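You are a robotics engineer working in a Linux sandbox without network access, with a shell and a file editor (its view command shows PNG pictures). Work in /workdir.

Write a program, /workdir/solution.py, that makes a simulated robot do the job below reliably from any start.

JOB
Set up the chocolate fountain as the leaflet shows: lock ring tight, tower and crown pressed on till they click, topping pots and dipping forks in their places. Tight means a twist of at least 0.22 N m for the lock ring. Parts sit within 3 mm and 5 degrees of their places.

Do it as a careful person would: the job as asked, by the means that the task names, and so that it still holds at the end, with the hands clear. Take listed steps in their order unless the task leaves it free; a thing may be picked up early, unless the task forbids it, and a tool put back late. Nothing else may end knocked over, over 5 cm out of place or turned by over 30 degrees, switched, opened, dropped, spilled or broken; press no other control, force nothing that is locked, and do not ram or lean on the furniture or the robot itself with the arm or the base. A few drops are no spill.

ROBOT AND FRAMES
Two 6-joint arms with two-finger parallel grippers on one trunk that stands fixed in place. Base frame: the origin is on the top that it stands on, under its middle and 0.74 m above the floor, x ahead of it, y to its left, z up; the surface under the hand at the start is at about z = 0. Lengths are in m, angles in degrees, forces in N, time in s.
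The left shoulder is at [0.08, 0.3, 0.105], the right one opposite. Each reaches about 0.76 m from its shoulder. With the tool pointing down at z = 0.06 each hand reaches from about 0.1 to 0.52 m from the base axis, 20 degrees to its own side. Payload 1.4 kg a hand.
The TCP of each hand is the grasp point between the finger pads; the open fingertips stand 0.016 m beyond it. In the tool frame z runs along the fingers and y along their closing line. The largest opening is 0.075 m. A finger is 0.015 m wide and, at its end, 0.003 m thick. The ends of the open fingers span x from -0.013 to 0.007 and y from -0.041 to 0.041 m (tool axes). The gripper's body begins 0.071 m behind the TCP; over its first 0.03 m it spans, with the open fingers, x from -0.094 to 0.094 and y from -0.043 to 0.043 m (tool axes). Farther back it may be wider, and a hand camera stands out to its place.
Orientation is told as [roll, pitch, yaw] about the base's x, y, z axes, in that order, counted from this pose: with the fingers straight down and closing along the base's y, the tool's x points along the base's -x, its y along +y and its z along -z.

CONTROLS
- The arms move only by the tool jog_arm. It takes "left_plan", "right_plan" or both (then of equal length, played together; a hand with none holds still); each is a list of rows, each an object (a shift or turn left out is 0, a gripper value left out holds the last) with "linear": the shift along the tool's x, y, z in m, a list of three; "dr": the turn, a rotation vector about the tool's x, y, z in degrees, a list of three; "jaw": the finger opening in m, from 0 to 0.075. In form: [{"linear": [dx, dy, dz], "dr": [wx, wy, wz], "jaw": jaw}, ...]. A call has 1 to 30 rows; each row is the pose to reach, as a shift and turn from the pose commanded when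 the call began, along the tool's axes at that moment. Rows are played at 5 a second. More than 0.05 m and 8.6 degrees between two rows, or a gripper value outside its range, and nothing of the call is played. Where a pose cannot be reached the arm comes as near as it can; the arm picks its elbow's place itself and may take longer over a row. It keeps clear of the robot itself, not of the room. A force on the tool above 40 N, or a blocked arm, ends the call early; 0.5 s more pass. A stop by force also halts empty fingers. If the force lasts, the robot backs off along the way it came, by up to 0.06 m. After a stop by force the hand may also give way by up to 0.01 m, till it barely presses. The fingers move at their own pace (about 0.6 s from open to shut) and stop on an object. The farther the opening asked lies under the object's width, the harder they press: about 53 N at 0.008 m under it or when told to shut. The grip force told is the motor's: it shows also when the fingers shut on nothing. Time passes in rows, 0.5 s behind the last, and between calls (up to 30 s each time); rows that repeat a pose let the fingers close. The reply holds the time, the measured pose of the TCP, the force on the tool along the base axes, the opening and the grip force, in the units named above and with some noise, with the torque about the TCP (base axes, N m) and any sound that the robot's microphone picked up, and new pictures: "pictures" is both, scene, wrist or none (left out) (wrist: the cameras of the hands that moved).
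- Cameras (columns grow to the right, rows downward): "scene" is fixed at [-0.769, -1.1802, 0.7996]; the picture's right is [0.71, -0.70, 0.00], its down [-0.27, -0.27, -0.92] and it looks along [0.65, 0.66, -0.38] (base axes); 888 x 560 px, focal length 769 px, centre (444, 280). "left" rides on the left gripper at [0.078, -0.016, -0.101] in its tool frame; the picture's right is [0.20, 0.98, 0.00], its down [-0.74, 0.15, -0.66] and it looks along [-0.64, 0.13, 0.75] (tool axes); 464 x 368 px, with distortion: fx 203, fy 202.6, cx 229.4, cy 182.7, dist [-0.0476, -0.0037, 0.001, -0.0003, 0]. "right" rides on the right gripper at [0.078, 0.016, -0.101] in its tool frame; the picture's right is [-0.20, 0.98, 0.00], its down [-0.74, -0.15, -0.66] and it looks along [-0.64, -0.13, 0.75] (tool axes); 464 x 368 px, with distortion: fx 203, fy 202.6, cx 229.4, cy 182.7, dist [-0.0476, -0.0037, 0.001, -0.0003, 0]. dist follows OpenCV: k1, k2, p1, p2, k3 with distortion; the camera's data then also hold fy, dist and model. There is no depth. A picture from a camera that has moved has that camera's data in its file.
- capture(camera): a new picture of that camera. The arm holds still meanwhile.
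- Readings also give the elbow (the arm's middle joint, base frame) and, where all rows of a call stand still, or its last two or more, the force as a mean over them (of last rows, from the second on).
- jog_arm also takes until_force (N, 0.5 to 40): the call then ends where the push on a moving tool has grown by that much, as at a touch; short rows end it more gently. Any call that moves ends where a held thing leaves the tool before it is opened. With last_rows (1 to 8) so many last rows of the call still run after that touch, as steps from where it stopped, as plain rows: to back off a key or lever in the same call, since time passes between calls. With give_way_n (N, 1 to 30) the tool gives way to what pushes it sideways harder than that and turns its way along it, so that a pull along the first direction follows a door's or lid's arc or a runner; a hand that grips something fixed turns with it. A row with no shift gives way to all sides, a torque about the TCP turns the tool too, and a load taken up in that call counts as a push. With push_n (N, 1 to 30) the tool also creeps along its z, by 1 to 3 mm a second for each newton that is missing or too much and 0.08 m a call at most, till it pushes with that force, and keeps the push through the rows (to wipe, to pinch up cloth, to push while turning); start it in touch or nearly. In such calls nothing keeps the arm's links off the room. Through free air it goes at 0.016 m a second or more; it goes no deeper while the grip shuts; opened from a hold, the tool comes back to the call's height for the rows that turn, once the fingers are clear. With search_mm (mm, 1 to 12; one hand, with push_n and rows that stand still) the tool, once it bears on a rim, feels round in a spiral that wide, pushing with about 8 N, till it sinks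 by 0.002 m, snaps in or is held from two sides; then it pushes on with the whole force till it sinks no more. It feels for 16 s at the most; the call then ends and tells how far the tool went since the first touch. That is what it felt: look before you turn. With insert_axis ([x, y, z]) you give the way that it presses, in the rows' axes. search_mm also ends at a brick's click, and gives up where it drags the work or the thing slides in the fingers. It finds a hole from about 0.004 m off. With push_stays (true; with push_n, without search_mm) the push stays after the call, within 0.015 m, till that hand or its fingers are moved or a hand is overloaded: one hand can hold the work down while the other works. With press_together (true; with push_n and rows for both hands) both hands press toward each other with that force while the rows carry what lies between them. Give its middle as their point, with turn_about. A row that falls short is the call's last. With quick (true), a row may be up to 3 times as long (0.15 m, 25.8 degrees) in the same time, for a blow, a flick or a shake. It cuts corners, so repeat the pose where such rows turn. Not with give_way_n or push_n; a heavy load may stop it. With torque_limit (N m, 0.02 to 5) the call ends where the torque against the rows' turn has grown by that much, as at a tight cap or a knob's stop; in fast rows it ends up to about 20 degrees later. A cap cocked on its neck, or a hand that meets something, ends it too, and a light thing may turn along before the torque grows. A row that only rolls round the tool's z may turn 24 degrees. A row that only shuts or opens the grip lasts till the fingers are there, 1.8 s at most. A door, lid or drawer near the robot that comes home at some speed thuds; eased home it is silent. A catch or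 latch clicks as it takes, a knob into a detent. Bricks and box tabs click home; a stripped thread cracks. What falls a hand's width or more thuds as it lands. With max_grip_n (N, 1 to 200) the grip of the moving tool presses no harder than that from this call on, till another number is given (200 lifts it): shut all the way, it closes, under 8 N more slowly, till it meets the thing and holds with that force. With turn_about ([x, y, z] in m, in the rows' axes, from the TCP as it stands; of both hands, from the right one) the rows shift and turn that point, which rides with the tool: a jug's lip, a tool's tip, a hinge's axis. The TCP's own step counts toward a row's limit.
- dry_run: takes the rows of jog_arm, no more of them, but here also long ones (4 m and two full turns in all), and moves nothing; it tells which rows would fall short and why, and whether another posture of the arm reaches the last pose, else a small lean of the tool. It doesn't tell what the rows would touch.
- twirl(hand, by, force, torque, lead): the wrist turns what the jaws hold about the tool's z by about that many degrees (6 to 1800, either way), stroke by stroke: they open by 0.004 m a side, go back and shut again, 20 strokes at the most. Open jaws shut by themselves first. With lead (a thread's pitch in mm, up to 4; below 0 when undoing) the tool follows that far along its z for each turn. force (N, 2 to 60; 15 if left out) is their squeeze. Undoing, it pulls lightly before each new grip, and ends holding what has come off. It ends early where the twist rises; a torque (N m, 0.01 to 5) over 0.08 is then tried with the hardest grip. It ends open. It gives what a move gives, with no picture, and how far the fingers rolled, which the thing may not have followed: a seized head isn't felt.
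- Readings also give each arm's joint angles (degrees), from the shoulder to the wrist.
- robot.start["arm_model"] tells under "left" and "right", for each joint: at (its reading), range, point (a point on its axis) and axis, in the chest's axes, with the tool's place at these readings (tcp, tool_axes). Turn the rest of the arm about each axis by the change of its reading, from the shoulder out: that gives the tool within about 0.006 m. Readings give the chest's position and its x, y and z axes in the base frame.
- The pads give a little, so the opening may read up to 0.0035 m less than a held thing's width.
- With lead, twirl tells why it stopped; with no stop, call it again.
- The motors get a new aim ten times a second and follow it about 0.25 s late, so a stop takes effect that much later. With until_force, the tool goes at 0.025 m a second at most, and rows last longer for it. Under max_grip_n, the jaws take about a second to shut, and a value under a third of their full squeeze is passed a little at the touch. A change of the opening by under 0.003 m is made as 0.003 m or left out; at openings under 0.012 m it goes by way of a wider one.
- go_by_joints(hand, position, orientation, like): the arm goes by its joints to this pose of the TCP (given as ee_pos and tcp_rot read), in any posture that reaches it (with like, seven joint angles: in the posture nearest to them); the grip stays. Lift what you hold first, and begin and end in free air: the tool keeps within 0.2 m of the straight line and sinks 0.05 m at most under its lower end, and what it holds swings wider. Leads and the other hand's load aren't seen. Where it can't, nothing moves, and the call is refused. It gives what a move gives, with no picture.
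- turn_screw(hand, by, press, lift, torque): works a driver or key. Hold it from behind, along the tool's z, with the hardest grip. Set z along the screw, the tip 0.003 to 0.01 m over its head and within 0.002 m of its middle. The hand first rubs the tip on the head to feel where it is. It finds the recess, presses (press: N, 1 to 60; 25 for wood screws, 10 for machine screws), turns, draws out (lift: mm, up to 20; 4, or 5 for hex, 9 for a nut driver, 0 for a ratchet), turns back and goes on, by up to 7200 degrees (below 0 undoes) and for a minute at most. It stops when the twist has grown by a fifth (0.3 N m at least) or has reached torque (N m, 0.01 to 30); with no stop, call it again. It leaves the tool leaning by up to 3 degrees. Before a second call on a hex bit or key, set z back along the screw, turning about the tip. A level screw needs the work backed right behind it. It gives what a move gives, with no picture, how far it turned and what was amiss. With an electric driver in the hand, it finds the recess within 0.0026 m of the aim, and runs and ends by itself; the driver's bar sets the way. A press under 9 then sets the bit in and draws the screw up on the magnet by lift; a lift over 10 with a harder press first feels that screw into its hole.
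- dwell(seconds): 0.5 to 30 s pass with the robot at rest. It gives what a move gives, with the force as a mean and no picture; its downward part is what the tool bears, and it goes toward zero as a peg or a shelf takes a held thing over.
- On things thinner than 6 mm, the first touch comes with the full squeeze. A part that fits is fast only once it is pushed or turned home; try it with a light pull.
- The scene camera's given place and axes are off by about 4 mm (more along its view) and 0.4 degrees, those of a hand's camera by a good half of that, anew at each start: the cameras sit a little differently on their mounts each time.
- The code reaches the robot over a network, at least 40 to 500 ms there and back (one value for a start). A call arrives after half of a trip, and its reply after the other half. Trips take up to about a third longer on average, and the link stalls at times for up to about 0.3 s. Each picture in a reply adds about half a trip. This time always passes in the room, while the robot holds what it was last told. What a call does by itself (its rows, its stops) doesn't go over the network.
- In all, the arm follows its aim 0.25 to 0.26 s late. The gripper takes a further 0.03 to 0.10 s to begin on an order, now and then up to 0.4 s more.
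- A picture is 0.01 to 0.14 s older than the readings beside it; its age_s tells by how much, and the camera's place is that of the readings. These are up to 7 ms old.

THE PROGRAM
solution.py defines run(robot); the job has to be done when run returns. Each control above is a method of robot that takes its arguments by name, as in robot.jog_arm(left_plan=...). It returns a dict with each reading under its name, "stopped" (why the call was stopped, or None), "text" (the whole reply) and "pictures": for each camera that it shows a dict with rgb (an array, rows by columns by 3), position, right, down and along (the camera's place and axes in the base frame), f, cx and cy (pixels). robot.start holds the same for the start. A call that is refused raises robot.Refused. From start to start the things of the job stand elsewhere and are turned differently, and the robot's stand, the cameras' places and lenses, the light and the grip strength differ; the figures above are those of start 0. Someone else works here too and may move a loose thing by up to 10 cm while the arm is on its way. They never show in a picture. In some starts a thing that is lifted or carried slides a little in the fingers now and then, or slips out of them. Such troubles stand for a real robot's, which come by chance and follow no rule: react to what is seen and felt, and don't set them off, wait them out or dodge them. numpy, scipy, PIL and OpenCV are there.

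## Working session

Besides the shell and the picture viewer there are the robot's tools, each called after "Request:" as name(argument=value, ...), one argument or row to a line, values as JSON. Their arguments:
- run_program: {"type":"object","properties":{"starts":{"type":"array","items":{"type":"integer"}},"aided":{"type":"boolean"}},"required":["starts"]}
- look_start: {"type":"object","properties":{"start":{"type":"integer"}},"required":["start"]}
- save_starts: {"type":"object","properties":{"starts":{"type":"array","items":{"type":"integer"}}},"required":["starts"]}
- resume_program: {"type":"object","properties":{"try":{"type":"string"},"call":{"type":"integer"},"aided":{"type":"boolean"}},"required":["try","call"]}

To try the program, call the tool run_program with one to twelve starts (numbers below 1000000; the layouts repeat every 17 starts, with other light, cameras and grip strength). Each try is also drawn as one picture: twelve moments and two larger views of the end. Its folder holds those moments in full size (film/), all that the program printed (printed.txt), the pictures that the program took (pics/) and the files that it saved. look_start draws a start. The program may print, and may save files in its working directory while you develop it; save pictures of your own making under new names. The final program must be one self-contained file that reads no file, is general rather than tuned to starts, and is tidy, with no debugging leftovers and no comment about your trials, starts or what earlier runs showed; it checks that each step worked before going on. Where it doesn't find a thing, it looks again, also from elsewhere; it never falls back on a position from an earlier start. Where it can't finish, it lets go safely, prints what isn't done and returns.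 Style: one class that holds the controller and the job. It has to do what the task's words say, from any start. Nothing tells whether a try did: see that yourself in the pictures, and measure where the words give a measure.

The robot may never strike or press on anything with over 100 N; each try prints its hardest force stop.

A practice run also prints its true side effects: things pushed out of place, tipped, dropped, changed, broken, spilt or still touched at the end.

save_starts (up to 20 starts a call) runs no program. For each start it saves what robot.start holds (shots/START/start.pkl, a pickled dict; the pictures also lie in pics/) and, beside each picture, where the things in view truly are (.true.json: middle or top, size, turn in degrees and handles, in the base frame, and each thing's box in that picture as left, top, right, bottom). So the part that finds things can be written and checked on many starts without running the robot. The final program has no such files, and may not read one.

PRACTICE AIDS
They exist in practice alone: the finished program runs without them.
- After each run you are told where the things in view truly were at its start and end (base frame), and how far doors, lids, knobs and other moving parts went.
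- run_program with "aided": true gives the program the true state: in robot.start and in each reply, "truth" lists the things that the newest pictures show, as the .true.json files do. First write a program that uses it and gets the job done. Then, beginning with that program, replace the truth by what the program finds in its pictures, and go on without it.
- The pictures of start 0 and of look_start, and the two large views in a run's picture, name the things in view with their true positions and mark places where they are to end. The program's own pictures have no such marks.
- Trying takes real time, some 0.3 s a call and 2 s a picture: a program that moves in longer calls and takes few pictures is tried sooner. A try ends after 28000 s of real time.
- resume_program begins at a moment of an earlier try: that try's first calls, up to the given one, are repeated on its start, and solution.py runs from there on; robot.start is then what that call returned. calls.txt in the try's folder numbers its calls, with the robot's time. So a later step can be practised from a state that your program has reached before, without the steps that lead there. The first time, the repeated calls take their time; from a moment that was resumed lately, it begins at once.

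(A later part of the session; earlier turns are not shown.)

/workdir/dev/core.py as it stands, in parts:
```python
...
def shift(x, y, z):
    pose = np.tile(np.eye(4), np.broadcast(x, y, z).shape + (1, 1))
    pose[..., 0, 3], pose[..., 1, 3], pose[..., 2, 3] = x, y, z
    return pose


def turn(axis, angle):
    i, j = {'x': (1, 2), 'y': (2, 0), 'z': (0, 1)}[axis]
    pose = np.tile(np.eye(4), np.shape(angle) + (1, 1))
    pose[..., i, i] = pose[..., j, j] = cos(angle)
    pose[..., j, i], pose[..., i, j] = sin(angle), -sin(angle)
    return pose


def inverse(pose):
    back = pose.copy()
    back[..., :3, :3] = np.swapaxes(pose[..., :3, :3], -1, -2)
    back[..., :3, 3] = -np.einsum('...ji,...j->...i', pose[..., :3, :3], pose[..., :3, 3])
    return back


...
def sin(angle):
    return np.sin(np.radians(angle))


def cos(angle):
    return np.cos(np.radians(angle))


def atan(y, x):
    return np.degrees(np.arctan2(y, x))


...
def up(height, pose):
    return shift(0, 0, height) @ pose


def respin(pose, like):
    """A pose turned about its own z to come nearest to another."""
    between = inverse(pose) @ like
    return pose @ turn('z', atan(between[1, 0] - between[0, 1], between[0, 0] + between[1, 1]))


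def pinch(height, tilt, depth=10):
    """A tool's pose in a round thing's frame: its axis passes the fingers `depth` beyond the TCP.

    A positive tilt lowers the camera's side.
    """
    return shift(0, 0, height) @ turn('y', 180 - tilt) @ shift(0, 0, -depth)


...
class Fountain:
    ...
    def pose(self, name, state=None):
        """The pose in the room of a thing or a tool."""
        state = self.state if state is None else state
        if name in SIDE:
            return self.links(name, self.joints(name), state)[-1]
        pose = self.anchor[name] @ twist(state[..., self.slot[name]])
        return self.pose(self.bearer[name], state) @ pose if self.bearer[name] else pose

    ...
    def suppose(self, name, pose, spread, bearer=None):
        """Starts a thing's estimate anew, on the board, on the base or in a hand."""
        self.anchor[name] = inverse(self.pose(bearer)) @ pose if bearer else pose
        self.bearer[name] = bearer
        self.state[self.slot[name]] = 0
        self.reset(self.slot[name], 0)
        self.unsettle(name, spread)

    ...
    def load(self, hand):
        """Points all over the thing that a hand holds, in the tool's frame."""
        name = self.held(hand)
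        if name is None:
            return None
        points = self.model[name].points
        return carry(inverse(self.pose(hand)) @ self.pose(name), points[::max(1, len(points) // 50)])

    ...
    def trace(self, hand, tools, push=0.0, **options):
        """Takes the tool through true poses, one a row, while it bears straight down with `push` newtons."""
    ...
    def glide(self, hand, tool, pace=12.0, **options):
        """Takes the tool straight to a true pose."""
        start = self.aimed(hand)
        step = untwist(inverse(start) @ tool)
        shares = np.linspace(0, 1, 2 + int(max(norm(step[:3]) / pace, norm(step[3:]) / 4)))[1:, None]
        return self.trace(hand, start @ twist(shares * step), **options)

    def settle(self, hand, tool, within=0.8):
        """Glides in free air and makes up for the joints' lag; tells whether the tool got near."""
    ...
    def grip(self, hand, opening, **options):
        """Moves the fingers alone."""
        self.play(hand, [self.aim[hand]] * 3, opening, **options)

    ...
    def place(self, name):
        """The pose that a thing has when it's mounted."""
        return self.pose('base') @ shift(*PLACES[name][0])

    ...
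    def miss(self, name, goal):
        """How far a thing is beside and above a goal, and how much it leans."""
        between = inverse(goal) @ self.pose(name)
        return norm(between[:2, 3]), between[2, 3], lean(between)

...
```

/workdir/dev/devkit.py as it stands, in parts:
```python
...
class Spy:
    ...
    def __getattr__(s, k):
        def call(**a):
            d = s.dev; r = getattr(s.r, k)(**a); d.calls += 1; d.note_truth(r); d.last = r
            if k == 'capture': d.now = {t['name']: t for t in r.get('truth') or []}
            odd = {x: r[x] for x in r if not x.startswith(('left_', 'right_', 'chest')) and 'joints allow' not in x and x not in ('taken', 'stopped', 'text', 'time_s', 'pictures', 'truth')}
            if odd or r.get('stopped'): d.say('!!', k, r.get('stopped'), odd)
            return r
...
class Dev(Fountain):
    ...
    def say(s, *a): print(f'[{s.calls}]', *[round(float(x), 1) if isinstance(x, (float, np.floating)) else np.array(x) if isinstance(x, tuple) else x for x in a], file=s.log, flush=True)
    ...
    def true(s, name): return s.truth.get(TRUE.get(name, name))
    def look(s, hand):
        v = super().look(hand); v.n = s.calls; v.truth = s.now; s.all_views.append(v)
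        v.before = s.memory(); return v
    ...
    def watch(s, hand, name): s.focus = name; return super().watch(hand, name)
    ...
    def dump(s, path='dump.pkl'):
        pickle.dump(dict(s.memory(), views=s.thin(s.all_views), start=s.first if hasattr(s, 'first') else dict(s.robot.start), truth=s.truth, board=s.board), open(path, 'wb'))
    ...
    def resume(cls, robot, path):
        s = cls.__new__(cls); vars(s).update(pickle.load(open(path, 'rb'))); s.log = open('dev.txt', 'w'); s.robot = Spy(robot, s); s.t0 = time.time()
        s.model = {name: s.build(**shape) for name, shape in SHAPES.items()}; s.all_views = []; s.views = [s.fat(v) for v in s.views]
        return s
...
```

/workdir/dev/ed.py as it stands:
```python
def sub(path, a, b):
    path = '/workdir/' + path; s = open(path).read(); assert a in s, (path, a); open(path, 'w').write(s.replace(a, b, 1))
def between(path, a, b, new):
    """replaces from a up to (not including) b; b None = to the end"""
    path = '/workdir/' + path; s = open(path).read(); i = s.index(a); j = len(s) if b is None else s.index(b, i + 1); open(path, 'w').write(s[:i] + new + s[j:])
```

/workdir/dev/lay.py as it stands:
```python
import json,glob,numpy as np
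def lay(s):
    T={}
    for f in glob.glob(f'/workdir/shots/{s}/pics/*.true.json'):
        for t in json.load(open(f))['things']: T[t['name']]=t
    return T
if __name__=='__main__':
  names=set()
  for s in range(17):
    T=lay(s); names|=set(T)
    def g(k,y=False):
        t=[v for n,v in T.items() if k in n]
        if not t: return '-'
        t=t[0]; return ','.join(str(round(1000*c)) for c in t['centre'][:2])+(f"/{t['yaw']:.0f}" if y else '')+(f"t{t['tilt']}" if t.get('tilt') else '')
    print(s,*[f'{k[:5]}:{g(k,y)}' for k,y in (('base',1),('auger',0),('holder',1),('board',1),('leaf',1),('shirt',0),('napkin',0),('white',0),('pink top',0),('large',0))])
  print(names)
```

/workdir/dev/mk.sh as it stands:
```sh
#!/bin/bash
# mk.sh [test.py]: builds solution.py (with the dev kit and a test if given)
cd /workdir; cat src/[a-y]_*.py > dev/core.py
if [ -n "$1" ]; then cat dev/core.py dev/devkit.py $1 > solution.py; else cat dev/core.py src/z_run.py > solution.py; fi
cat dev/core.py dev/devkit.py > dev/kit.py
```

```bash
cd /workdir; python -c "import mujoco" 2>&1 | tail -1; for r in runs/01[2-9]* runs/02*; do echo $r $(stat -c %y $r/calls.txt | cut -c12-19) $(wc -l < $r/calls.txt) $(tail -1 $r/calls.txt | cut -c1-40) $(grep CHECKP $r/dev.txt 2>/dev/null| tail -1); done; ls runs/027_start0 runs/027_start0/pics | head -30; head -c 1500 runs/027_start0/calls.txt
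```

```text
runs/012_start10 00:00:00 130 130 257.2 s jog_arm
runs/012_start3 00:00:00 130 130 243.8 s jog_arm
runs/012_start8 00:00:00 127 127 251.7 s jog_arm
runs/013_start18 00:00:00 76 76 152.9 s jog_arm
runs/013_start23 00:00:00 73 73 165.6 s jog_arm
runs/013_start26 00:00:00 75 75 179.7 s jog_arm
runs/013_start31 00:00:00 74 74 154.3 s jog_arm
runs/013_start32 00:00:00 75 75 188.6 s jog_arm
runs/013_start33 00:00:00 75 75 149.0 s jog_arm
runs/014_start0 00:00:00 158 158 203.4 s jog_arm
runs/014_start18 00:00:00 158 158 166.7 s jog_arm
runs/015_start0 00:00:00 112 112 123.6 s jog_arm
runs/016_start0 00:00:00 83 83 155.2 s capture [83] CHECKPOINT taken 213s
runs/017_start0 00:00:00 118 118 218.3 s capture [118] CHECKPOINT on 91s
runs/018_start0 00:00:00 136 136 391.1 s capture [136] CHECKPOINT twirled 271s
runs/019_start0 00:00:00 180 180 442.9 s capture [141] CHECKPOINT held 12s
runs/020_start0 00:00:00 268 268 579.9 s capture [223] CHECKPOINT held 383s
runs/021_start0 00:00:00 255 255 586.8 s capture [255] CHECKPOINT auger 175s
runs/022_start0 00:00:00 319 319 694.0 s capture [319] CHECKPOINT on 167s
runs/023_start0 00:00:00 337 337 725.5 s capture [337] CHECKPOINT pressed 84s
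runs/024_start0 00:00:00 350 350 739.5 s capture [350] CHECKPOINT pressed 80s
runs/025_start0 00:00:00 432 432 856.6 s capture [374] CHECKPOINT above 58s
runs/026_start0 00:00:00 380 380 781.4 s capture
runs/027_start0 00:00:00 568 568 1149.3 s capture
runs/027_start0:
calls.txt
dev.txt
dump.pkl
film
film.png
pics
printed.txt
solution.py

runs/027_start0/pics:
433_right.json
433_right.png
437_right.json
437_right.png
439_right.json
439_right.png
445_right.json
445_right.png
447_right.json
447_right.png
454_right.json
454_right.png
456_right.json
456_right.png
463_right.json
463_right.png
465_right.json
465_right.png
471_right.json
1 3.4 s jog_arm
2 6.5 s jog_arm
3 6.9 s capture
4 13.0 s jog_arm
5 13.4 s capture
6 18.4 s jog_arm
7 18.7 s capture
8 23.2 s jog_arm
9 23.5 s capture
10 26.7 s jog_arm
11 27.0 s capture
12 31.2 s jog_arm
13 31.5 s capture
14 38.8 s jog_arm
15 41.2 s jog_arm
16 41.5 s capture
17 44.0 s jog_arm
18 44.4 s capture
19 47.5 s jog_arm
20 47.9 s capture
21 52.4 s jog_arm
22 56.6 s jog_arm
23 57.0 s capture
24 60.1 s jog_arm
25 60.5 s capture
26 63.5 s jog_arm
27 63.8 s capture
28 67.4 s jog_arm
29 67.8 s capture
30 75.5 s jog_arm
31 77.0 s jog_arm
32 77.3 s capture
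33 81.4 s jog_arm
34 81.7 s capture
35 85.0 s jog_arm
36 85.4 s capture
37 88.3 s jog_arm
38 88.6 s capture
39 95.2 s jog_arm
40 99.1 s jog_arm
41 99.4 s capture
42 101.8 s jog_arm
43 102.9 s jog_arm
44 104.0 s jog_arm
45 105.0 s jog_arm
46 105.4 s capture
47 107.0 s jog_arm
48 108.0 s jog_arm
49 109.1 s jog_arm
50 110.8 s jog_arm
51 112.4 s jog_arm
52 113.5 s jog_arm
53 114.6 s jog_arm
54 114.9 s capture
55 119.6 s jog_arm
56 120.7 s jog_arm
57 121.8 s jog_arm
58 122.8 s jog_arm
59 123.9 s jog_arm
60 124.2 s capture
61 126.2 s jog_arm
62 127.3 s jog_arm
63 128.4 s jog_arm
64 129.4 s jog_arm
65 129.8 s capture
66 131.9 s jog_arm
67 133.0 s jog_arm
68 134.0 s jog_arm
69 135.1 s jog_arm
70 135.4 s capture
71 137.4 s jog_arm
72 138.5 s jog_arm
73 139.6 s jog_arm
74 140.6 s jog_arm
75 141.0 s capture
76 143.9 s jog_arm
77 144.3 s capture
78 146.2 s jog_arm
79 147.8 s jog_arm
80 149.7 s jog_arm
81 150.0 s capture
82 154.3 s jog
```

```bash
cd /workdir; python - <<'E'
import sys; sys.path.insert(0,'dev')
from ed import *
sub('dev/devkit.py', "not in ('taken', 'stopped',", "not in ('taken', 'stops so far', 'stopped',")
E
cat > dev/x5.py <<'E'
def run(robot):
    d = Dev.resume(robot, '/workdir/runs/025_start0/ck_374.pkl'); n = 'large tier'; h = 'right'; d.quiet = True
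    rise = lambda: d.miss(n, d.place(n))[1]
    def truth():
        tr = d.true(n); return f"true rise {tr['centre'][2] * 1000 - 127.5:.1f} tilt {tr['tilt']}"
    try:
        for k in range(20):
            m = 'RT'[k % 2]
            if k % 2 == 0: off = (0, 1.0, 1.0, 1.0, 1.0, 1.7, 1.7, 1.7, 1.7, 0.5)[k // 2] * np.array([cos(k * 45.), sin(k * 45.)])
            G = respin(d.place(n), d.pose(n)); grip = inverse(d.pose(n)) @ d.pose(h)
            G = G @ turn('z', atan(-grip[0, 1], grip[1, 1])) @ shift(*off, 0); grip = turn('z', -atan(-grip[0, 1], grip[1, 1])) @ grip
            tip = lambda r, a, e=0: up(r, G) @ shift(e, 0, 17) @ turn('y', a) @ shift(0, 0, -17) @ grip
            d.sounds = ''; note = ''
            if m == 'R':
                d.settle(h, tip(33, 0), 0.8)
            else:
                d.settle(h, tip(36, 6, 0.8), 0.8)
                d.trace(h, [tip(r, 6, 0.8) for r in (34, 32, 30, 28, 27, 26, 26)], push=[0, 0, 0, 0, 0.5, 1, 1]); a = rise()
                d.watch(h, n); note = f'engaged {a:.1f} {np.round(d.miss(n, d.place(n)), 1)} {truth()};'
            d.grip(h, 68); d.suppose(n, up(0, respin(d.place(n), d.pose(n))), (0.5, 0.5, 2, 1, 1, 0), 'base'); d.look(h)
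            res = truth(); tz = d.true(n)['centre'][2] * 1000 - 127.5
            d.say(m, off, note, 'released', res)
            if tz > 3:
                d.suppose(n, up(tz, d.pose(n)), (1.5, 1.5, 2, 5, 5, 0), 'base')
            d.watch(h, n); pose = d.pose(n)
            d.settle(h, respin(pose, G) @ pinch(27, 50), 1); d.grip(h, 0); d.suppose(n, pose, (1.5, 1.5, 1.5, 2, 4, 2), h)
            d.glide(h, up(37 - rise(), d.pose(h)), 5); ok = d.watch(h, n)
            if 'pop' in d.sounds or not ok: d.say('ABORT', ok, truth()); break
    finally: d.dump()
E
dev/mk.sh dev/x5.py
```

```text
(no output)
```

Request:
resume_program(
  try="025_start0",
  call=374,
  aided=true,
)

```text
start 0: the program ran to its end; ended at 1167 s after 285 calls; force stops 0; side effects: cf tier large is still touched; picture: runs/028_start0/film.png
truly, at the start (base frame, m): fountain base middle [0.227, 0.022, 0.06], turned -105.0 degrees; fountain basin middle [0.277, 0.324, 0.023], turned 47.0 degrees; auger middle [0.41, -0.105, 0.07], turned -90.0 degrees; large tier middle [0.295, -0.225, 0.023], turned -90.0 degrees; medium tier middle [0.34, -0.346, 0.022], turned -90.0 degrees; small tier middle [0.405, -0.267, 0.021], turned -90.0 degrees; pink topping pot middle [0.483, 0.308, 0.024], turned -54.0 degrees; white topping pot middle [0.523, 0.441, 0.022], turned 40.0 degrees; red dipping fork middle [0.482, -0.372, 0.066], turned -90.0 degrees; teal dipping fork middle [0.482, -0.288, 0.066], turned -90.0 degrees; yellow dipping fork middle [0.482, -0.33, 0.066], turned -90.0 degrees; lock ring middle [0.47, 0.173, 0.019], turned -101.0 degrees; fountain tower middle [0.458, -0.152, 0.029], turned 97.0 degrees; fountain crown middle [0.438, 0.049, 0.019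], turned 37.0 degrees; fork holder middle [0.482, -0.33, 0.023], turned 0.0 degrees; pink t-shirt middle [0.316, -0.529, 0.032], its own corners (two of the hem, then the upper outer ends) [[0.32, -0.608, 0.001], [0.312, -0.536, 0.001], [0.414, -0.48, 0.001], [0.239, -0.584, 0.001]], the middle of its top edge [0.338, -0.445, 0.005], 20% lying open
truly, at the end (base frame, m): fountain base middle [0.227, 0.022, 0.06], turned -105.0 degrees; fountain basin middle [0.228, 0.023, 0.093], turned -25.0 degrees; auger middle [0.227, 0.023, 0.158], turned -99.0 degrees; large tier middle [0.226, 0.02, 0.158], turned -38.0 degrees; medium tier middle [0.34, -0.346, 0.022], turned -90.0 degrees; small tier middle [0.405, -0.267, 0.021], turned -90.0 degrees; red dipping fork middle [0.482, -0.372, 0.066], turned -90.0 degrees; teal dipping fork middle [0.482, -0.288, 0.066], turned -90.0 degrees; yellow dipping fork middle [0.482, -0.33, 0.066], turned -90.0 degrees; lock ring middle [0.227, 0.022, 0.092], turned -152.0 degrees; fountain tower middle [0.227, 0.022, 0.155], turned 171.0 degrees; fountain crown middle [0.438, 0.049, 0.019], turned 37.0 degrees; fountain board middle [0.345, 0.03, 0.012], turned -90.0 degrees; leaflet middle [0.627, 0.03, 0.133], turned -90.0 degrees; red checked napkin middle [0.343, 0.563, 0.02], its own corners [[0.238, 0.586, 0.001], [0.293, 0.512, 0.001], [0.304, 0.483, 0.001], [0.455, 0.633, 0.001]], 26% lying open
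```

```bash
cd /workdir; dev/log
```

```text
/workdir/runs/028_start0
[378] R [0. 0.] released true rise 0.5 tilt 0
[393] T [0. 0.] engaged 27.1 [0.8 28. 5.8] true rise 27.5 tilt 6; released true rise 0.5 tilt 0
[407] R [0. 1.] released true rise 0.5 tilt 0
[422] T [0. 1.] engaged 24.2 [2. 24.6 6.3] true rise 24.5 tilt 7; released true rise 0.5 tilt 3
[435] R [-1. 0.] released true rise 0.5 tilt 0
[450] T [-1. 0.] engaged 24.4 [3.3 24.7 6.4] true rise 24.5 tilt 7; released true rise 0.5 tilt 0
[463] R [-0. -1.] released true rise 0.5 tilt 0
[478] T [-0. -1.] engaged 27.0 [1. 27.2 6.3] true rise 26.5 tilt 7; released true rise 0.5 tilt 0
[491] R [1. -0.] released true rise 0.5 tilt 0
[507] T [1. -0.] engaged 28.5 [0.5 28.6 5.3] true rise 28.5 tilt 6; released true rise 0.5 tilt 0
[521] R [0. 1.7] released true rise 0.5 tilt 0
[536] T [0. 1.7] engaged 28.3 [0.5 28.5 5.5] true rise 27.5 tilt 6; released true rise 0.5 tilt 0
[549] R [-1.7 0. ] released true rise 0.5 tilt 0
[564] T [-1.7 0. ] engaged 27.1 [3.2 27.1 5.9] true rise 26.5 tilt 6; released true rise 0.5 tilt 0
[578] R [-0. -1.7] released true rise 0.5 tilt 0
[594] T [-0. -1.7] engaged 30.0 [1.2 30.2 5.1] true rise 29.5 tilt 5; released true rise 0.5 tilt 0
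[607] R [1.7 -0. ] released true rise 0.5 tilt 0
[622] T [1.7 -0. ] engaged 28.3 [0.8 28.5 5.4] true rise 28.5 tilt 6; released true rise 0.5 tilt 0
[635] R [0. 0.5] released true rise 0.5 tilt 0
[651] T [0. 0.5] engaged 24.5 [2.6 24.5 6.4] true rise 24.5 tilt 7; released true rise 0.5 tilt 0
```

```bash
cd /workdir; for r in 016 017 021 022 023 024; do echo "== $r"; sed -n '/^def run(robot)/,$p' runs/${r}_start0/solution.py | cut -c1-220; done; for r in 021 022; do W=170 dev/log $r | tail -32; done
```

```text
== 016
def run(robot):
    d = Dev(robot)
    try:
        d.aided_start(); d.check('start')
        n = 'basin'; gates = PLACES[n][1]
        c = d.choose(n, d.pose(n), d.place(n), gates[0] + 8); h = c.hand
        d.say('take', d.take(n, c)); d.check('taken')
        d.say('hover', d.hover(n, d.place(n), gates[0] + 15, c.grip.opening))
        for g in gates: d.say(d.align(n, lambda: up(g + 5, d.place(n))))
        d.glide(h, d.bring(n, up(-3, d.place(n))), 5); d.say('down', d.miss(n, d.place(n)), d.reading[h + '_force'])
        d.watch(h, n)
        d.say('rel', d.release(n, c.grip.opening, 45, 'base'), d.miss(n, d.place(n))); d.check('basin')
        n = 'lock ring'; gates = PLACES[n][1]
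        c = d.choose(n, d.pose(n), d.place(n), gates[0] + 8); h = c.hand
        d.say('take', d.take(n, c)); d.check('taken')
        d.say('hover', d.hover(n, d.place(n), gates[0] + 15, c.grip.opening))
        for g in gates: d.say(d.align(n, lambda: up(g + 5, d.place(n))))
        d.check('above')
        d.glide(h, d.bring(n, up(2, d.place(n))), 5); d.say('down', d.miss(n, d.place(n)), d.reading[h + '_force'])
        d.watch(h, n); d.check('on')
    finally: d.dump()
== 017
def run(robot):
    d = Dev.resume(robot, '/workdir/runs/016_start0/ck_81.pkl'); d.floor = 48
    try:
        n = 'lock ring'; gates = PLACES[n][1]
        c = d.fetch(n); h = c.hand; d.check('taken')
        d.say('hover', d.hover(n, d.place(n), gates[0] + 15, c.grip.opening))
        for g in gates: d.say(d.align(n, lambda: up(g + 5, d.place(n))))
        d.check('above')
        d.glide(h, d.bring(n, up(-3, d.place(n))), 5); d.say('down', d.miss(n, d.place(n)), d.reading[h + '_force'])
        d.watch(h, n); d.check('on')
    finally: d.dump()
== 021
def run(robot):
    d = Dev.resume(robot, '/workdir/runs/020_start0/ck_198.pkl'); h = 'left'; n = 'lock ring'
    try:
        d.grip(h, 68); d.say('tight', d.tighten(h), d.miss(n, d.place(n)), d.true(n)); d.glide(h, up(40, d.pose(h))); d.check('ring')
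        n = 'auger'; gates = PLACES[n][1]
        c = d.fetch(n); h = c.hand; d.check('taken')
        d.say('hover', d.hover(n, d.place(n), gates[0] + 15, c.grip.opening))
        for g in gates: d.say(d.align(n, lambda: up(g + 5, d.place(n))))
        d.check('above')
        d.glide(h, d.bring(n, up(-4, d.place(n))), 5); d.say('down', d.miss(n, d.place(n)), d.reading[h + '_force'])
        d.watch(h, n); d.check('on')
        d.say('rel', d.release(n, c.grip.opening, 30, 'base'), d.miss(n, d.place(n))); d.check(n)
    finally: d.dump()
== 022
def run(robot):
    d = Dev.resume(robot, '/workdir/runs/021_start0/ck_255.pkl')
    try:
        d.suppose('auger', respin(d.place('auger'), d.pose('auger')), (.3, .3, .5, .5, .5, 5), 'base')
        n = 'tower'; gates = PLACES[n][1]
        d.quiet = True; d.say('find', d.find(n), [round(t[0], 2) for t in d.tries], d.rel(n), d.pose(n)[:3, 2], d.true(n)); d.quiet = False; d.check('found')
        c = d.fetch(n); h = c.hand; d.check('taken')
        d.say('hover', d.hover(n, d.place(n), gates[0] + 15, c.grip.opening))
        for g in gates: d.say(d.align(n, lambda: up(g + 5, d.place(n)))); d.check('above')
        d.glide(h, d.bring(n, up(-4, d.place(n))), 5); d.say('down', d.miss(n, d.place(n)), d.reading[h + '_force'])
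        d.watch(h, n); d.check('on')
    finally: d.dump()
== 023
def run(robot):
    d = Dev.resume(robot, '/workdir/runs/022_start0/ck_319.pkl'); n = 'tower'; h = 'right'
    try:
        d.say('rel', d.release(n, 60, 60, 'base'), d.miss(n, d.place(n)))
        g = pinch(106, 20); r, P = d.best_spin(h, n, d.pose(n), g, 56, 30); d.say(r)
        d.say(d.travel(h, d.solve(h, up(30, P @ g)))); d.watch(h, n)
        d.settle(h, respin(d.pose(n), P) @ g); d.watch(h, n); d.grip(h, 0); d.say(d.opening(h)); d.check('gripped')
        T = d.pose(h)
        for f in (8, 14, 20, 26):
            d.play(h, [d.aim[h]] * 10, push_n=f, insert_axis=(-d.aim[h][2, :3]).tolist()); r = d.last
            d.say(f, r['right_force'], r['right_moment'], d.pose(h)[:3, 3] - T[:3, 3], untwist(inverse(T) @ d.pose(h))[3:], r['time_s'], [l for l in r['text'].split('\n') if not l.startswith(('right_', 'left_', 'chest', 
            d.aim[h] = d.read_pose(h); d.watch(h, n)
        d.check('pressed')
    finally: d.dump()
== 024
def run(robot):
    d = Dev.resume(robot, '/workdir/runs/023_start0/ck_329.pkl'); n = 'tower'; h = 'right'
    try:
        q0 = d.joints(h); T = d.chain(h, q0)[-1]; d.say('q', q0); a0 = d.told_joints(h, d.aim[h])
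        def J(q):
            T = d.chain(h, q)[-1]; S = untwist(inverse(T) @ d.chain(h, q + 0.01 * np.eye(6))[-1]) / 0.01
            return np.c_[S[:, :3] @ T[:3, :3].T / 1000 * 57.3, S[:, 3:] @ T[:3, :3].T]
        C = np.array([0.7, 0.7, 0.7, 2, 4, 6]); L, U = [], []
        for w in ((0, 0, -4, 0, 0, 0), (0, 0, -8, 0, 0, 0), (2, 0, -8, 0, 0, 0), (-2, 0, -8, 0, 0, 0), (0, 2, -8, 0, 0, 0), (0, -2, -8, 0, 0, 0), (0, 0, -8, .3, 0, 0), (0, 0, -8, -.3, 0, 0), (0, 0, -8, 0, .3, 0), (0, 0, 
            a = a0 + C * (J(q0) @ w); d.play(h, [d.chain(h, a)[-1]] * 3); r = d.last; q = d.joints(h)
            tau = -J(q) @ np.r_[r['right_force'], r['right_moment']]; L.append(a - q); U.append(tau)
            d.say(w[:5], r['right_force'], r['right_moment'], untwist(inverse(T) @ d.read_pose(h)))
        L, U = np.array(L), np.array(U)
        for j in range(6): p = np.polyfit(L[:, j], U[:, j], 1); d.say(j, str(round(1 / p[0], 2)), 'range', np.ptp(U[:, j]), 'res', str(round((np.polyval(p, L[:, j]) - U[:, j]).std(), 2)))
        d.watch(h, n); d.say('rel', d.release(n, 56, 30, 'base', h), d.miss(n, d.place(n))); d.check('pressed')
    finally: d.dump()
[204] stroke True 0.1 [63.4 15.3 93. 75. 89.2 -75.4]
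[207] l lock ring: ok 0.56 n233 s1 [0.2 0.9 92.1] lean 0.2 true [0 0 92] 0
[212] !! jog_arm stopped in row 3 (left hand): the torque grew by the amount asked; the commanded pose is now the measured one {'stopped in row 3 (left hand)': 'the torqu
[212] stroke False -0.2 [49.3 11.5 97.7 74.7 90.4 102.5]
[213] creep 0.2
[214] creep 0.4
[215] creep 0.4
[216] creep 0.5
[219] l lock ring: ok 0.69 n234 s0 [0.3 0.9 91.8] lean 0.2 true [0 0 92] 0
[219] tight True [1. -0.5 0.2] {'name': 'lock ring', 'centre': [0.227, 0.022, 0.092], 'size': [0.047, 0.047, 0.022], 'yaw': -152.0, 'tilt': 0, 'foot_top_z': [0.081, 0.103
[220] CHECKPOINT ring 103s
[220] auger left 22.9 tilt 40.0
[222] l auger: ok 0.61 n219 s5 [184.8 -128.8 69.3] lean 0.5 true [182 -127 70] 0
[226] l auger: ok 0.67 n252 s7 [184.2 -129. 69.3] lean 0.5 true [182 -127 70] 0
[231] gap 10.9 12.8 53.3 [1.3, -2.0, 0.3] [-1. -0.5 -0.8 -0.1 -0.2 0.2]
[234] l auger: ok 0.60 n261 s0 [184.4 -129.3 116.2] lean 1.1 true [182 -127 116] 0
[234] CHECKPOINT taken 130s
[235] hover True
[240] l auger: ok 0.54 n256 s2 [-0.7 0.7 178.4] lean 0.3 true [-2 2 179] 1
[240] align 1.1 0.4 0.4 [-1. 0.5 178.4] lean 0.4 true [-2 2 179] 1
[245] l auger: ok 0.54 n266 s1 [0.4 0.6 178.6] lean 0.2 true [-1 3 179] 1
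[245] align 1.1 0.6 0.2 [0.5 0.7 178.6] lean 0.2 true [-1 3 179] 1
[249] l auger: ok 0.51 n261 s0 [-0. -0. 177.9] lean 0.2 true [-1 2 178] 1
[249] align 0.1 -0.1 0.2 [-0. 0.1 177.9] lean 0.2 true [-1 2 178] 1
[249] True
[249] CHECKPOINT above 160s
[250] down [3.2 0.3 0.9] [1.5, -0.4, 3.2]
[251] l auger: ok 0.57 n252 s1 [0.9 -1.9 157.3] lean 0.9 true [0 0 158] 0
[251] CHECKPOINT on 166s
[255] l auger: ok 0.66 n240 s0 [0.7 -2.1 157. ] lean 0.5 true [0 0 158] 0
[255] rel True [2.6 -0.1 0.5]
[255] CHECKPOINT auger 175s
[268] find True [0.63, 0.34, 0.34, 0.63, 0.36, 0.3, 0.35, 0.39, 0.28, 0.33, 0.33, 0.3, 0.31, 0.34, 0.61, 0.29, 0.32, 0.2, 0.23, 0.33, 0.24] [206.3 -176.6 27.9] lean 93.0 
[268] CHECKPOINT found 49s
[268] tower right 15.9 tilt 85.0
[270] r tower: ok 0.84 n253 s1 [206.1 -178.6 26.8] lean 94.0 true [206 -175 28] 95
[275] r tower: ok 0.85 n285 s2 [205.4 -177.4 28.2] lean 94.3 true [206 -175 28] 95
[281] gap 34.7 36 52.4 [-0.5, -0.3, -0.7] [-0.8 0.6 -0.6 -0.3 -0.3 0.2]
[284] r tower: ok 0.87 n227 s0 [205.1 -176.3 74.4] lean 93.9 true [206 -173 74] 94
[284] CHECKPOINT taken 90s
[285] hover True
[290] r tower: ok 0.62 n229 s4 [-0.1 1.1 285.8] lean 0.3 true [1 3 285] 1
[290] align 1.1 1.6 0.3 [-0.1 1.1 285.8] lean 0.3 true [1 3 285] 1
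[295] r tower: ok 0.59 n223 s1 [1. -0.3 284.1] lean 0.1 true [2 2 283] 1
[295] align 1.2 -0.1 0.1 [1. -0.3 284.1] lean 0.1 true [2 2 283] 1
[300] r tower: ok 0.59 n224 s1 [-0.7 0.3 284.7] lean 0.2 true [1 2 284] 1
[300] align 0.9 0.5 0.2 [-0.7 0.3 284.7] lean 0.2 true [1 2 284] 1
[300] True
[300] CHECKPOINT above 123s
[303] r tower: ok 0.69 n229 s1 [-0.1 -0.4 266. ] lean 0.4 true [1 2 265] 1
[303] align 0.9 -0.2 0.4 [-0.1 -0.4 266. ] lean 0.4 true [1 2 265] 1
[308] r tower: ok 0.63 n228 s0 [-0.2 -0.1 266.1] lean 0.0 true [1 2 265] 1
[308] align 0.2 -0.1 0.0 [-0.2 -0.1 266.1] lean 0.0 true [1 2 265] 1
[308] True
[308] CHECKPOINT above 137s
[313] r tower: ok 0.67 n229 s1 [0.5 -0.1 167.1] lean 0.1 true [1 3 166] 1
[313] align 1.3 -0.3 0.4 [1. 1. 166.9] lean 0.4 true [1 3 166] 1
[317] r tower: ok 0.68 n225 s0 [0. -0.2 166.8] lean 0.1 true [0 2 166] 0
[317] align 0.3 -0.5 0.2 [-0.1 -0.2 166.7] lean 0.2 true [0 2 166] 0
[317] True
[317] CHECKPOINT above 162s
[318] down [2.6 4.3 1.5] [0.2, -0.4, 1.8]
[319] r tower: ok 0.54 n189 s19 [0.5 1.6 158.4] lean 0.4 true [1 2 157] 2
[319] CHECKPOINT on 167s
```

```bash
cd /workdir; cat dev/t12.py; python - <<'E'
import json,glob,numpy as np
np.set_printoptions(linewidth=220,suppress=True,precision=0)
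for s in range(17):
    T={}
    for f in glob.glob(f'shots/{s}/**/*.true.json',recursive=True):
        j=json.load(open(f)); j=j if isinstance(j,list) else j.get('things',j)
        for t in j: T[t['name']]=t
    if s==0: print({k:(v.get('size')) for k,v in T.items()})
    g=lambda n: tuple(int(round(1000*x)) for x in T[n]['centre'][:2]) if n in T else None
    print(s,*[f"{n.split()[-1][:5]}{g(n)}".replace(' ','') for n in ['fountain board','leaflet','fork holder','auger','large tier','fountain base','fountain basin','lock ring','fountain crown','fountain tower','white topping pot','pink topping pot']], T['fountain base']['yaw'], T['fountain tower']['tilt'] if 'fountain tower' in T else None)
E
```

```text
from off import *
from lay import lay
import sys
def world(s):
    d=fresh(s); T=lay(s); d.floor=8; d.board_doubt=3
    for h in SIDE: put(d,h,np.array([-15, -35, 85, 70, 90, 0.0]))
    a=np.array(T['auger']['centre'])*1000; d.board=a*[1,1,0]+[-65,135,0]
    for n in SHAPES:
        t=T.get(TRUE.get(n,n))
        if t is None:
            k={'red fork':-42,'yellow fork':0,'teal fork':42}[n]; t=dict(centre=(d.board+[137,-360+k,66])/1000,yaw=0,tilt=0)
        c=np.array(t['centre'])*1000
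        if n=='base': P=shift(c[0],c[1],8)@turn('z',t['yaw'])
        elif n=='tower' and t['tilt']: P=shift(*c)@turn('z',t['yaw']+HEAD)@turn('y',94.8)@shift(0,0,-60)
        else: P=shift(*c)@turn('y',t['tilt'])@shift(*-d.model[n].middle)
        d.suppose(n,P,np.zeros(6))
    return d
HEAD=0
if __name__=='__main__':
  for s in range(17):
    d=world(s); out=[]; t0=time.time()
    for n in PLACES:
        c=d.choose(n,d.pose(n),d.place(n),PLACES[n][1][0]+8)
        out.append(f"{n[:3]}:"+(f"{c.hand[0]}{c.merit:.0f}@{atan(c.grip.pose[0,2],-c.grip.pose[2,2]):.0f}" if c else 'NONE'))
        d.suppose(n,d.place(n),np.zeros(6),'base')
    print(s,*out,f'{time.time()-t0:.0f}s',flush=True)
{'fountain base': [0.32, 0.144, 0.103], 'fountain basin': [0.16, 0.16, 0.03], 'auger': [0.024, 0.024, 0.124], 'large tier': [0.116, 0.116, 0.029], 'medium tier': [0.094, 0.094, 0.027], 'small tier': [0.072, 0.072, 0.025], 'pink topping pot': [0.047, 0.047, 0.032], 'white topping pot': [0.047, 0.047, 0.032], 'red dipping fork': [0.012, 0.012, 0.105], 'teal dipping fork': [0.012, 0.012, 0.105], 'yellow dipping fork': [0.012, 0.012, 0.105], 'lock ring': [0.047, 0.047, 0.022], 'fountain tower': [0.046, 0.046, 0.12], 'fountain crown': [0.05, 0.05, 0.021], 'fork holder': [0.04, 0.12, 0.03], 'pink t-shirt': None}
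0 boardNone leaflNone holde(482,-330) auger(410,-105) tier(295,-225) base(227,22) basin(277,324) ring(470,173) crown(438,49) tower(458,-152) pot(523,441) pot(483,308) -105.0 95
1 board(345,80) leaflNone holde(482,-280) auger(410,-55) tier(295,-175) base(242,106) basin(217,398) ring(483,111) crown(414,271) tower(487,-18) pot(400,439) pot(483,379) -13.0 95
2 boardNone leaflNone holde(481,-336) auger(407,-112) tier(293,-233) base(198,25) basin(267,347) ring(435,33) crown(478,220) tower(366,-51) pot(408,429) pot(443,313) -81.0 95
3 boardNone leaflNone holde(482,-330) auger(410,-105) tier(295,-225) base(235,65) basin(240,342) ring(445,97) crown(433,211) tower(465,26) pot(430,433) pot(524,323) 88.0 95
4 boardNone leaflNone holde(482,-330) auger(410,-105) tier(295,-225) base(275,30) basin(270,328) ring(387,38) crown(480,140) tower(477,-156) pot(423,376) pot(528,287) -90.0 95
5 boardNone leaflNone holde(482,-330) auger(410,-105) tier(295,-225) base(253,44) basin(225,350) ring(494,78) crown(421,56) tower(426,-45) pot(433,380) pot(552,346) -90.0 95
6 boardNone leaflNone holde(432,-280) auger(360,-55) tier(245,-175) base(225,80) basin(255,365) ring(346,100) crown(429,123) tower(437,-93) pot(392,471) pot(481,417) -90.0 95
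7 boardNone leaflNone holde(480,-322) auger(406,-98) tier(292,-219) base(212,44) basin(288,352) ring(446,89) crown(429,2) tower(442,-157) pot(500,434) pot(501,318) -61.0 95
8 boardNone leaflNone holde(482,-330) auger(410,-105) tier(295,-225) base(275,30) basin(276,362) ring(409,112) crown(407,1) tower(440,-185) pot(497,442) pot(455,335) -90.0 0
9 boardNone leaflNone holde(432,-380) auger(360,-155) tier(245,-275) base(225,-20) basin(272,297) ring(428,142) crown(363,7) tower(446,-61) pot(473,372) pot(418,251) -90.0 95
10 boardNone leaflNone holde(482,-330) auger(410,-105) tier(266,-169) base(291,19) basin(247,353) ring(322,169) crown(418,227) tower(414,-175) pot(465,431) pot(500,338) -10.0 95
11 boardNone leaflNone holde(482,-330) auger(410,-105) tier(295,-225) base(216,36) basin(302,356) ring(393,109) crown(409,-6) tower(485,-126) pot(525,422) pot(508,307) -104.0 95
12 boardNone leaflNone holde(432,-380) auger(360,-155) tier(245,-275) base(225,-20) basin(268,329) ring(396,-47) crown(361,156) tower(370,-207) pot(412,367) pot(428,246) -90.0 95
13 boardNone leaflNone holde(482,-330) auger(410,-105) tier(295,-225) base(228,31) basin(252,339) ring(381,-1) crown(472,68) tower(475,-174) pot(454,424) pot(463,328) 76.0 95
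14 boardNone leaflNone holde(482,-330) auger(410,-105) tier(295,-225) base(183,43) basin(305,349) ring(358,194) crown(486,230) tower(361,-39) pot(523,455) pot(552,363) -103.0 95
15 boardNone leaflNone holdeNone auger(410,-205) tier(295,-325) base(289,-81) basin(218,236) ring(353,52) crown(394,150) tower(465,-267) pot(410,302) pot(523,222) -9.0 95
16 boardNone leaflNone holde(482,-330) auger(410,-105) tier(295,-225) base(215,36) basin(305,315) ring(465,51) crown(471,180) tower(412,-182) pot(347,438) pot(529,354) 110.0 95
```

```bash
cd /workdir; python - <<'E'
import pickle
D=pickle.load(open('runs/028_start0/dump.pkl','rb'))
for k in ('fountain board','leaflet','fork holder','red checked napkin','pink t-shirt','fountain base'): print(D['truth'].get(k))
E
cat dev/lay.py; cat dev/t10.py
```

```text
{'name': 'fountain board', 'centre': [0.345, 0.03, 0.012], 'size': [0.86, 0.34, 0.023], 'yaw': -90.0, 'tilt': 0, 'foot_top_z': [0.0, 0.023]}
{'name': 'leaflet', 'centre': [0.627, 0.03, 0.133], 'size': [0.42, 0.193, 0.265], 'yaw': -90.0, 'tilt': 0, 'foot_top_z': [0.0, 0.265]}
{'name': 'fork holder', 'centre': [0.482, -0.33, 0.023], 'size': [0.04, 0.12, 0.03], 'yaw': 0.0, 'tilt': 0, 'foot_top_z': [0.008, 0.038]}
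{'name': 'red checked napkin', 'centre': [0.343, 0.563, 0.02], 'corners': [[0.238, 0.586, 0.001], [0.304, 0.483, 0.001], [0.46, 0.547, 0.009], [0.455, 0.633, 0.001]], 'top_z': 0.064, 'own_corners': [[0.238, 0.586, 0.001], [0.293, 0.512, 0.001], [0.304, 0.483, 0.001], [0.455, 0.633, 0.001]], 'lies_open': 0.26}
{'name': 'pink t-shirt', 'centre': [0.316, -0.529, 0.032], 'corners': [[0.216, -0.6, 0.004], [0.265, -0.63, 0.004], [0.433, -0.482, 0.008], [0.36, -0.43, 0.002]], 'top_z': 0.111, 'own_corners': [[0.32, -0.608, 0.001], [0.312, -0.536, 0.001], [0.414, -0.48, 0.001], [0.239, -0.584, 0.001]], 'lies_open': 0.2, 'neck': [0.338, -0.445, 0.005]}
{'name': 'fountain base', 'centre': [0.227, 0.022, 0.06], 'size': [0.32, 0.144, 0.103], 'yaw': -105.0, 'tilt': 0, 'foot_top_z': [0.008, 0.111]}
import json,glob,numpy as np
def lay(s):
    T={}
    for f in glob.glob(f'/workdir/shots/{s}/pics/*.true.json'):
        for t in json.load(open(f))['things']: T[t['name']]=t
    return T
if __name__=='__main__':
  names=set()
  for s in range(17):
    T=lay(s); names|=set(T)
    def g(k,y=False):
        t=[v for n,v in T.items() if k in n]
        if not t: return '-'
        t=t[0]; return ','.join(str(round(1000*c)) for c in t['centre'][:2])+(f"/{t['yaw']:.0f}" if y else '')+(f"t{t['tilt']}" if t.get('tilt') else '')
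    print(s,*[f'{k[:5]}:{g(k,y)}' for k,y in (('base',1),('auger',0),('holder',1),('board',1),('leaf',1),('shirt',0),('napkin',0),('white',0),('pink top',0),('large',0))])
  print(names)
from off import *
import sys
for r in sys.argv[1:]:
    d=load(r); d.say=lambda *a:None; off=(d.pose('base')[:3, 3] - 1000*np.array(d.true('base')['centre']))*[1, 1, 0]
    V=[v for v in d.all_views if not hasattr(v,'target')]; d.anchor={'base':d.anchor['base']}; T={}; d.board=np.array([345.,30,0]); d.board_doubt=50
    for v in V: T.update(v.truth)
    out=[]; T0=time.time()
    for n in ['basin','auger','large tier','medium tier','small tier','lock ring','pink pot','yellow fork','teal fork','red fork','tower','crown','white pot']:
        ok=d.search(n,V); tr=d.tries
        if n=='tower' and not ok: ok=d.search(n,V,True); tr=tr+d.tries
        c=1000*np.array(T[TRUE.get(n,n)]['centre'])+off
        if n=='auger' and ok: d.board=d.pose(n)[:3,3]*[1,1,0]+[-65,135,0]; d.board_doubt=5
        e=[norm(carry(p,d.model[n].middle[None])[0]-c) for m,p,_ in tr]
        good=max([m for (m,_,_),x in zip(tr,e) if x<9],default=0); bad=max([m for (m,_,_),x in zip(tr,e) if x>=20],default=0)
        out.append(f"{n[:4]} {good*100:.0f}/{bad*100:.0f}"+('!' if bad>good-.05 or not ok else ''))
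    print(r[4:],len(V),f'{time.time()-T0:.0f}s',' '.join(out),flush=True)
```

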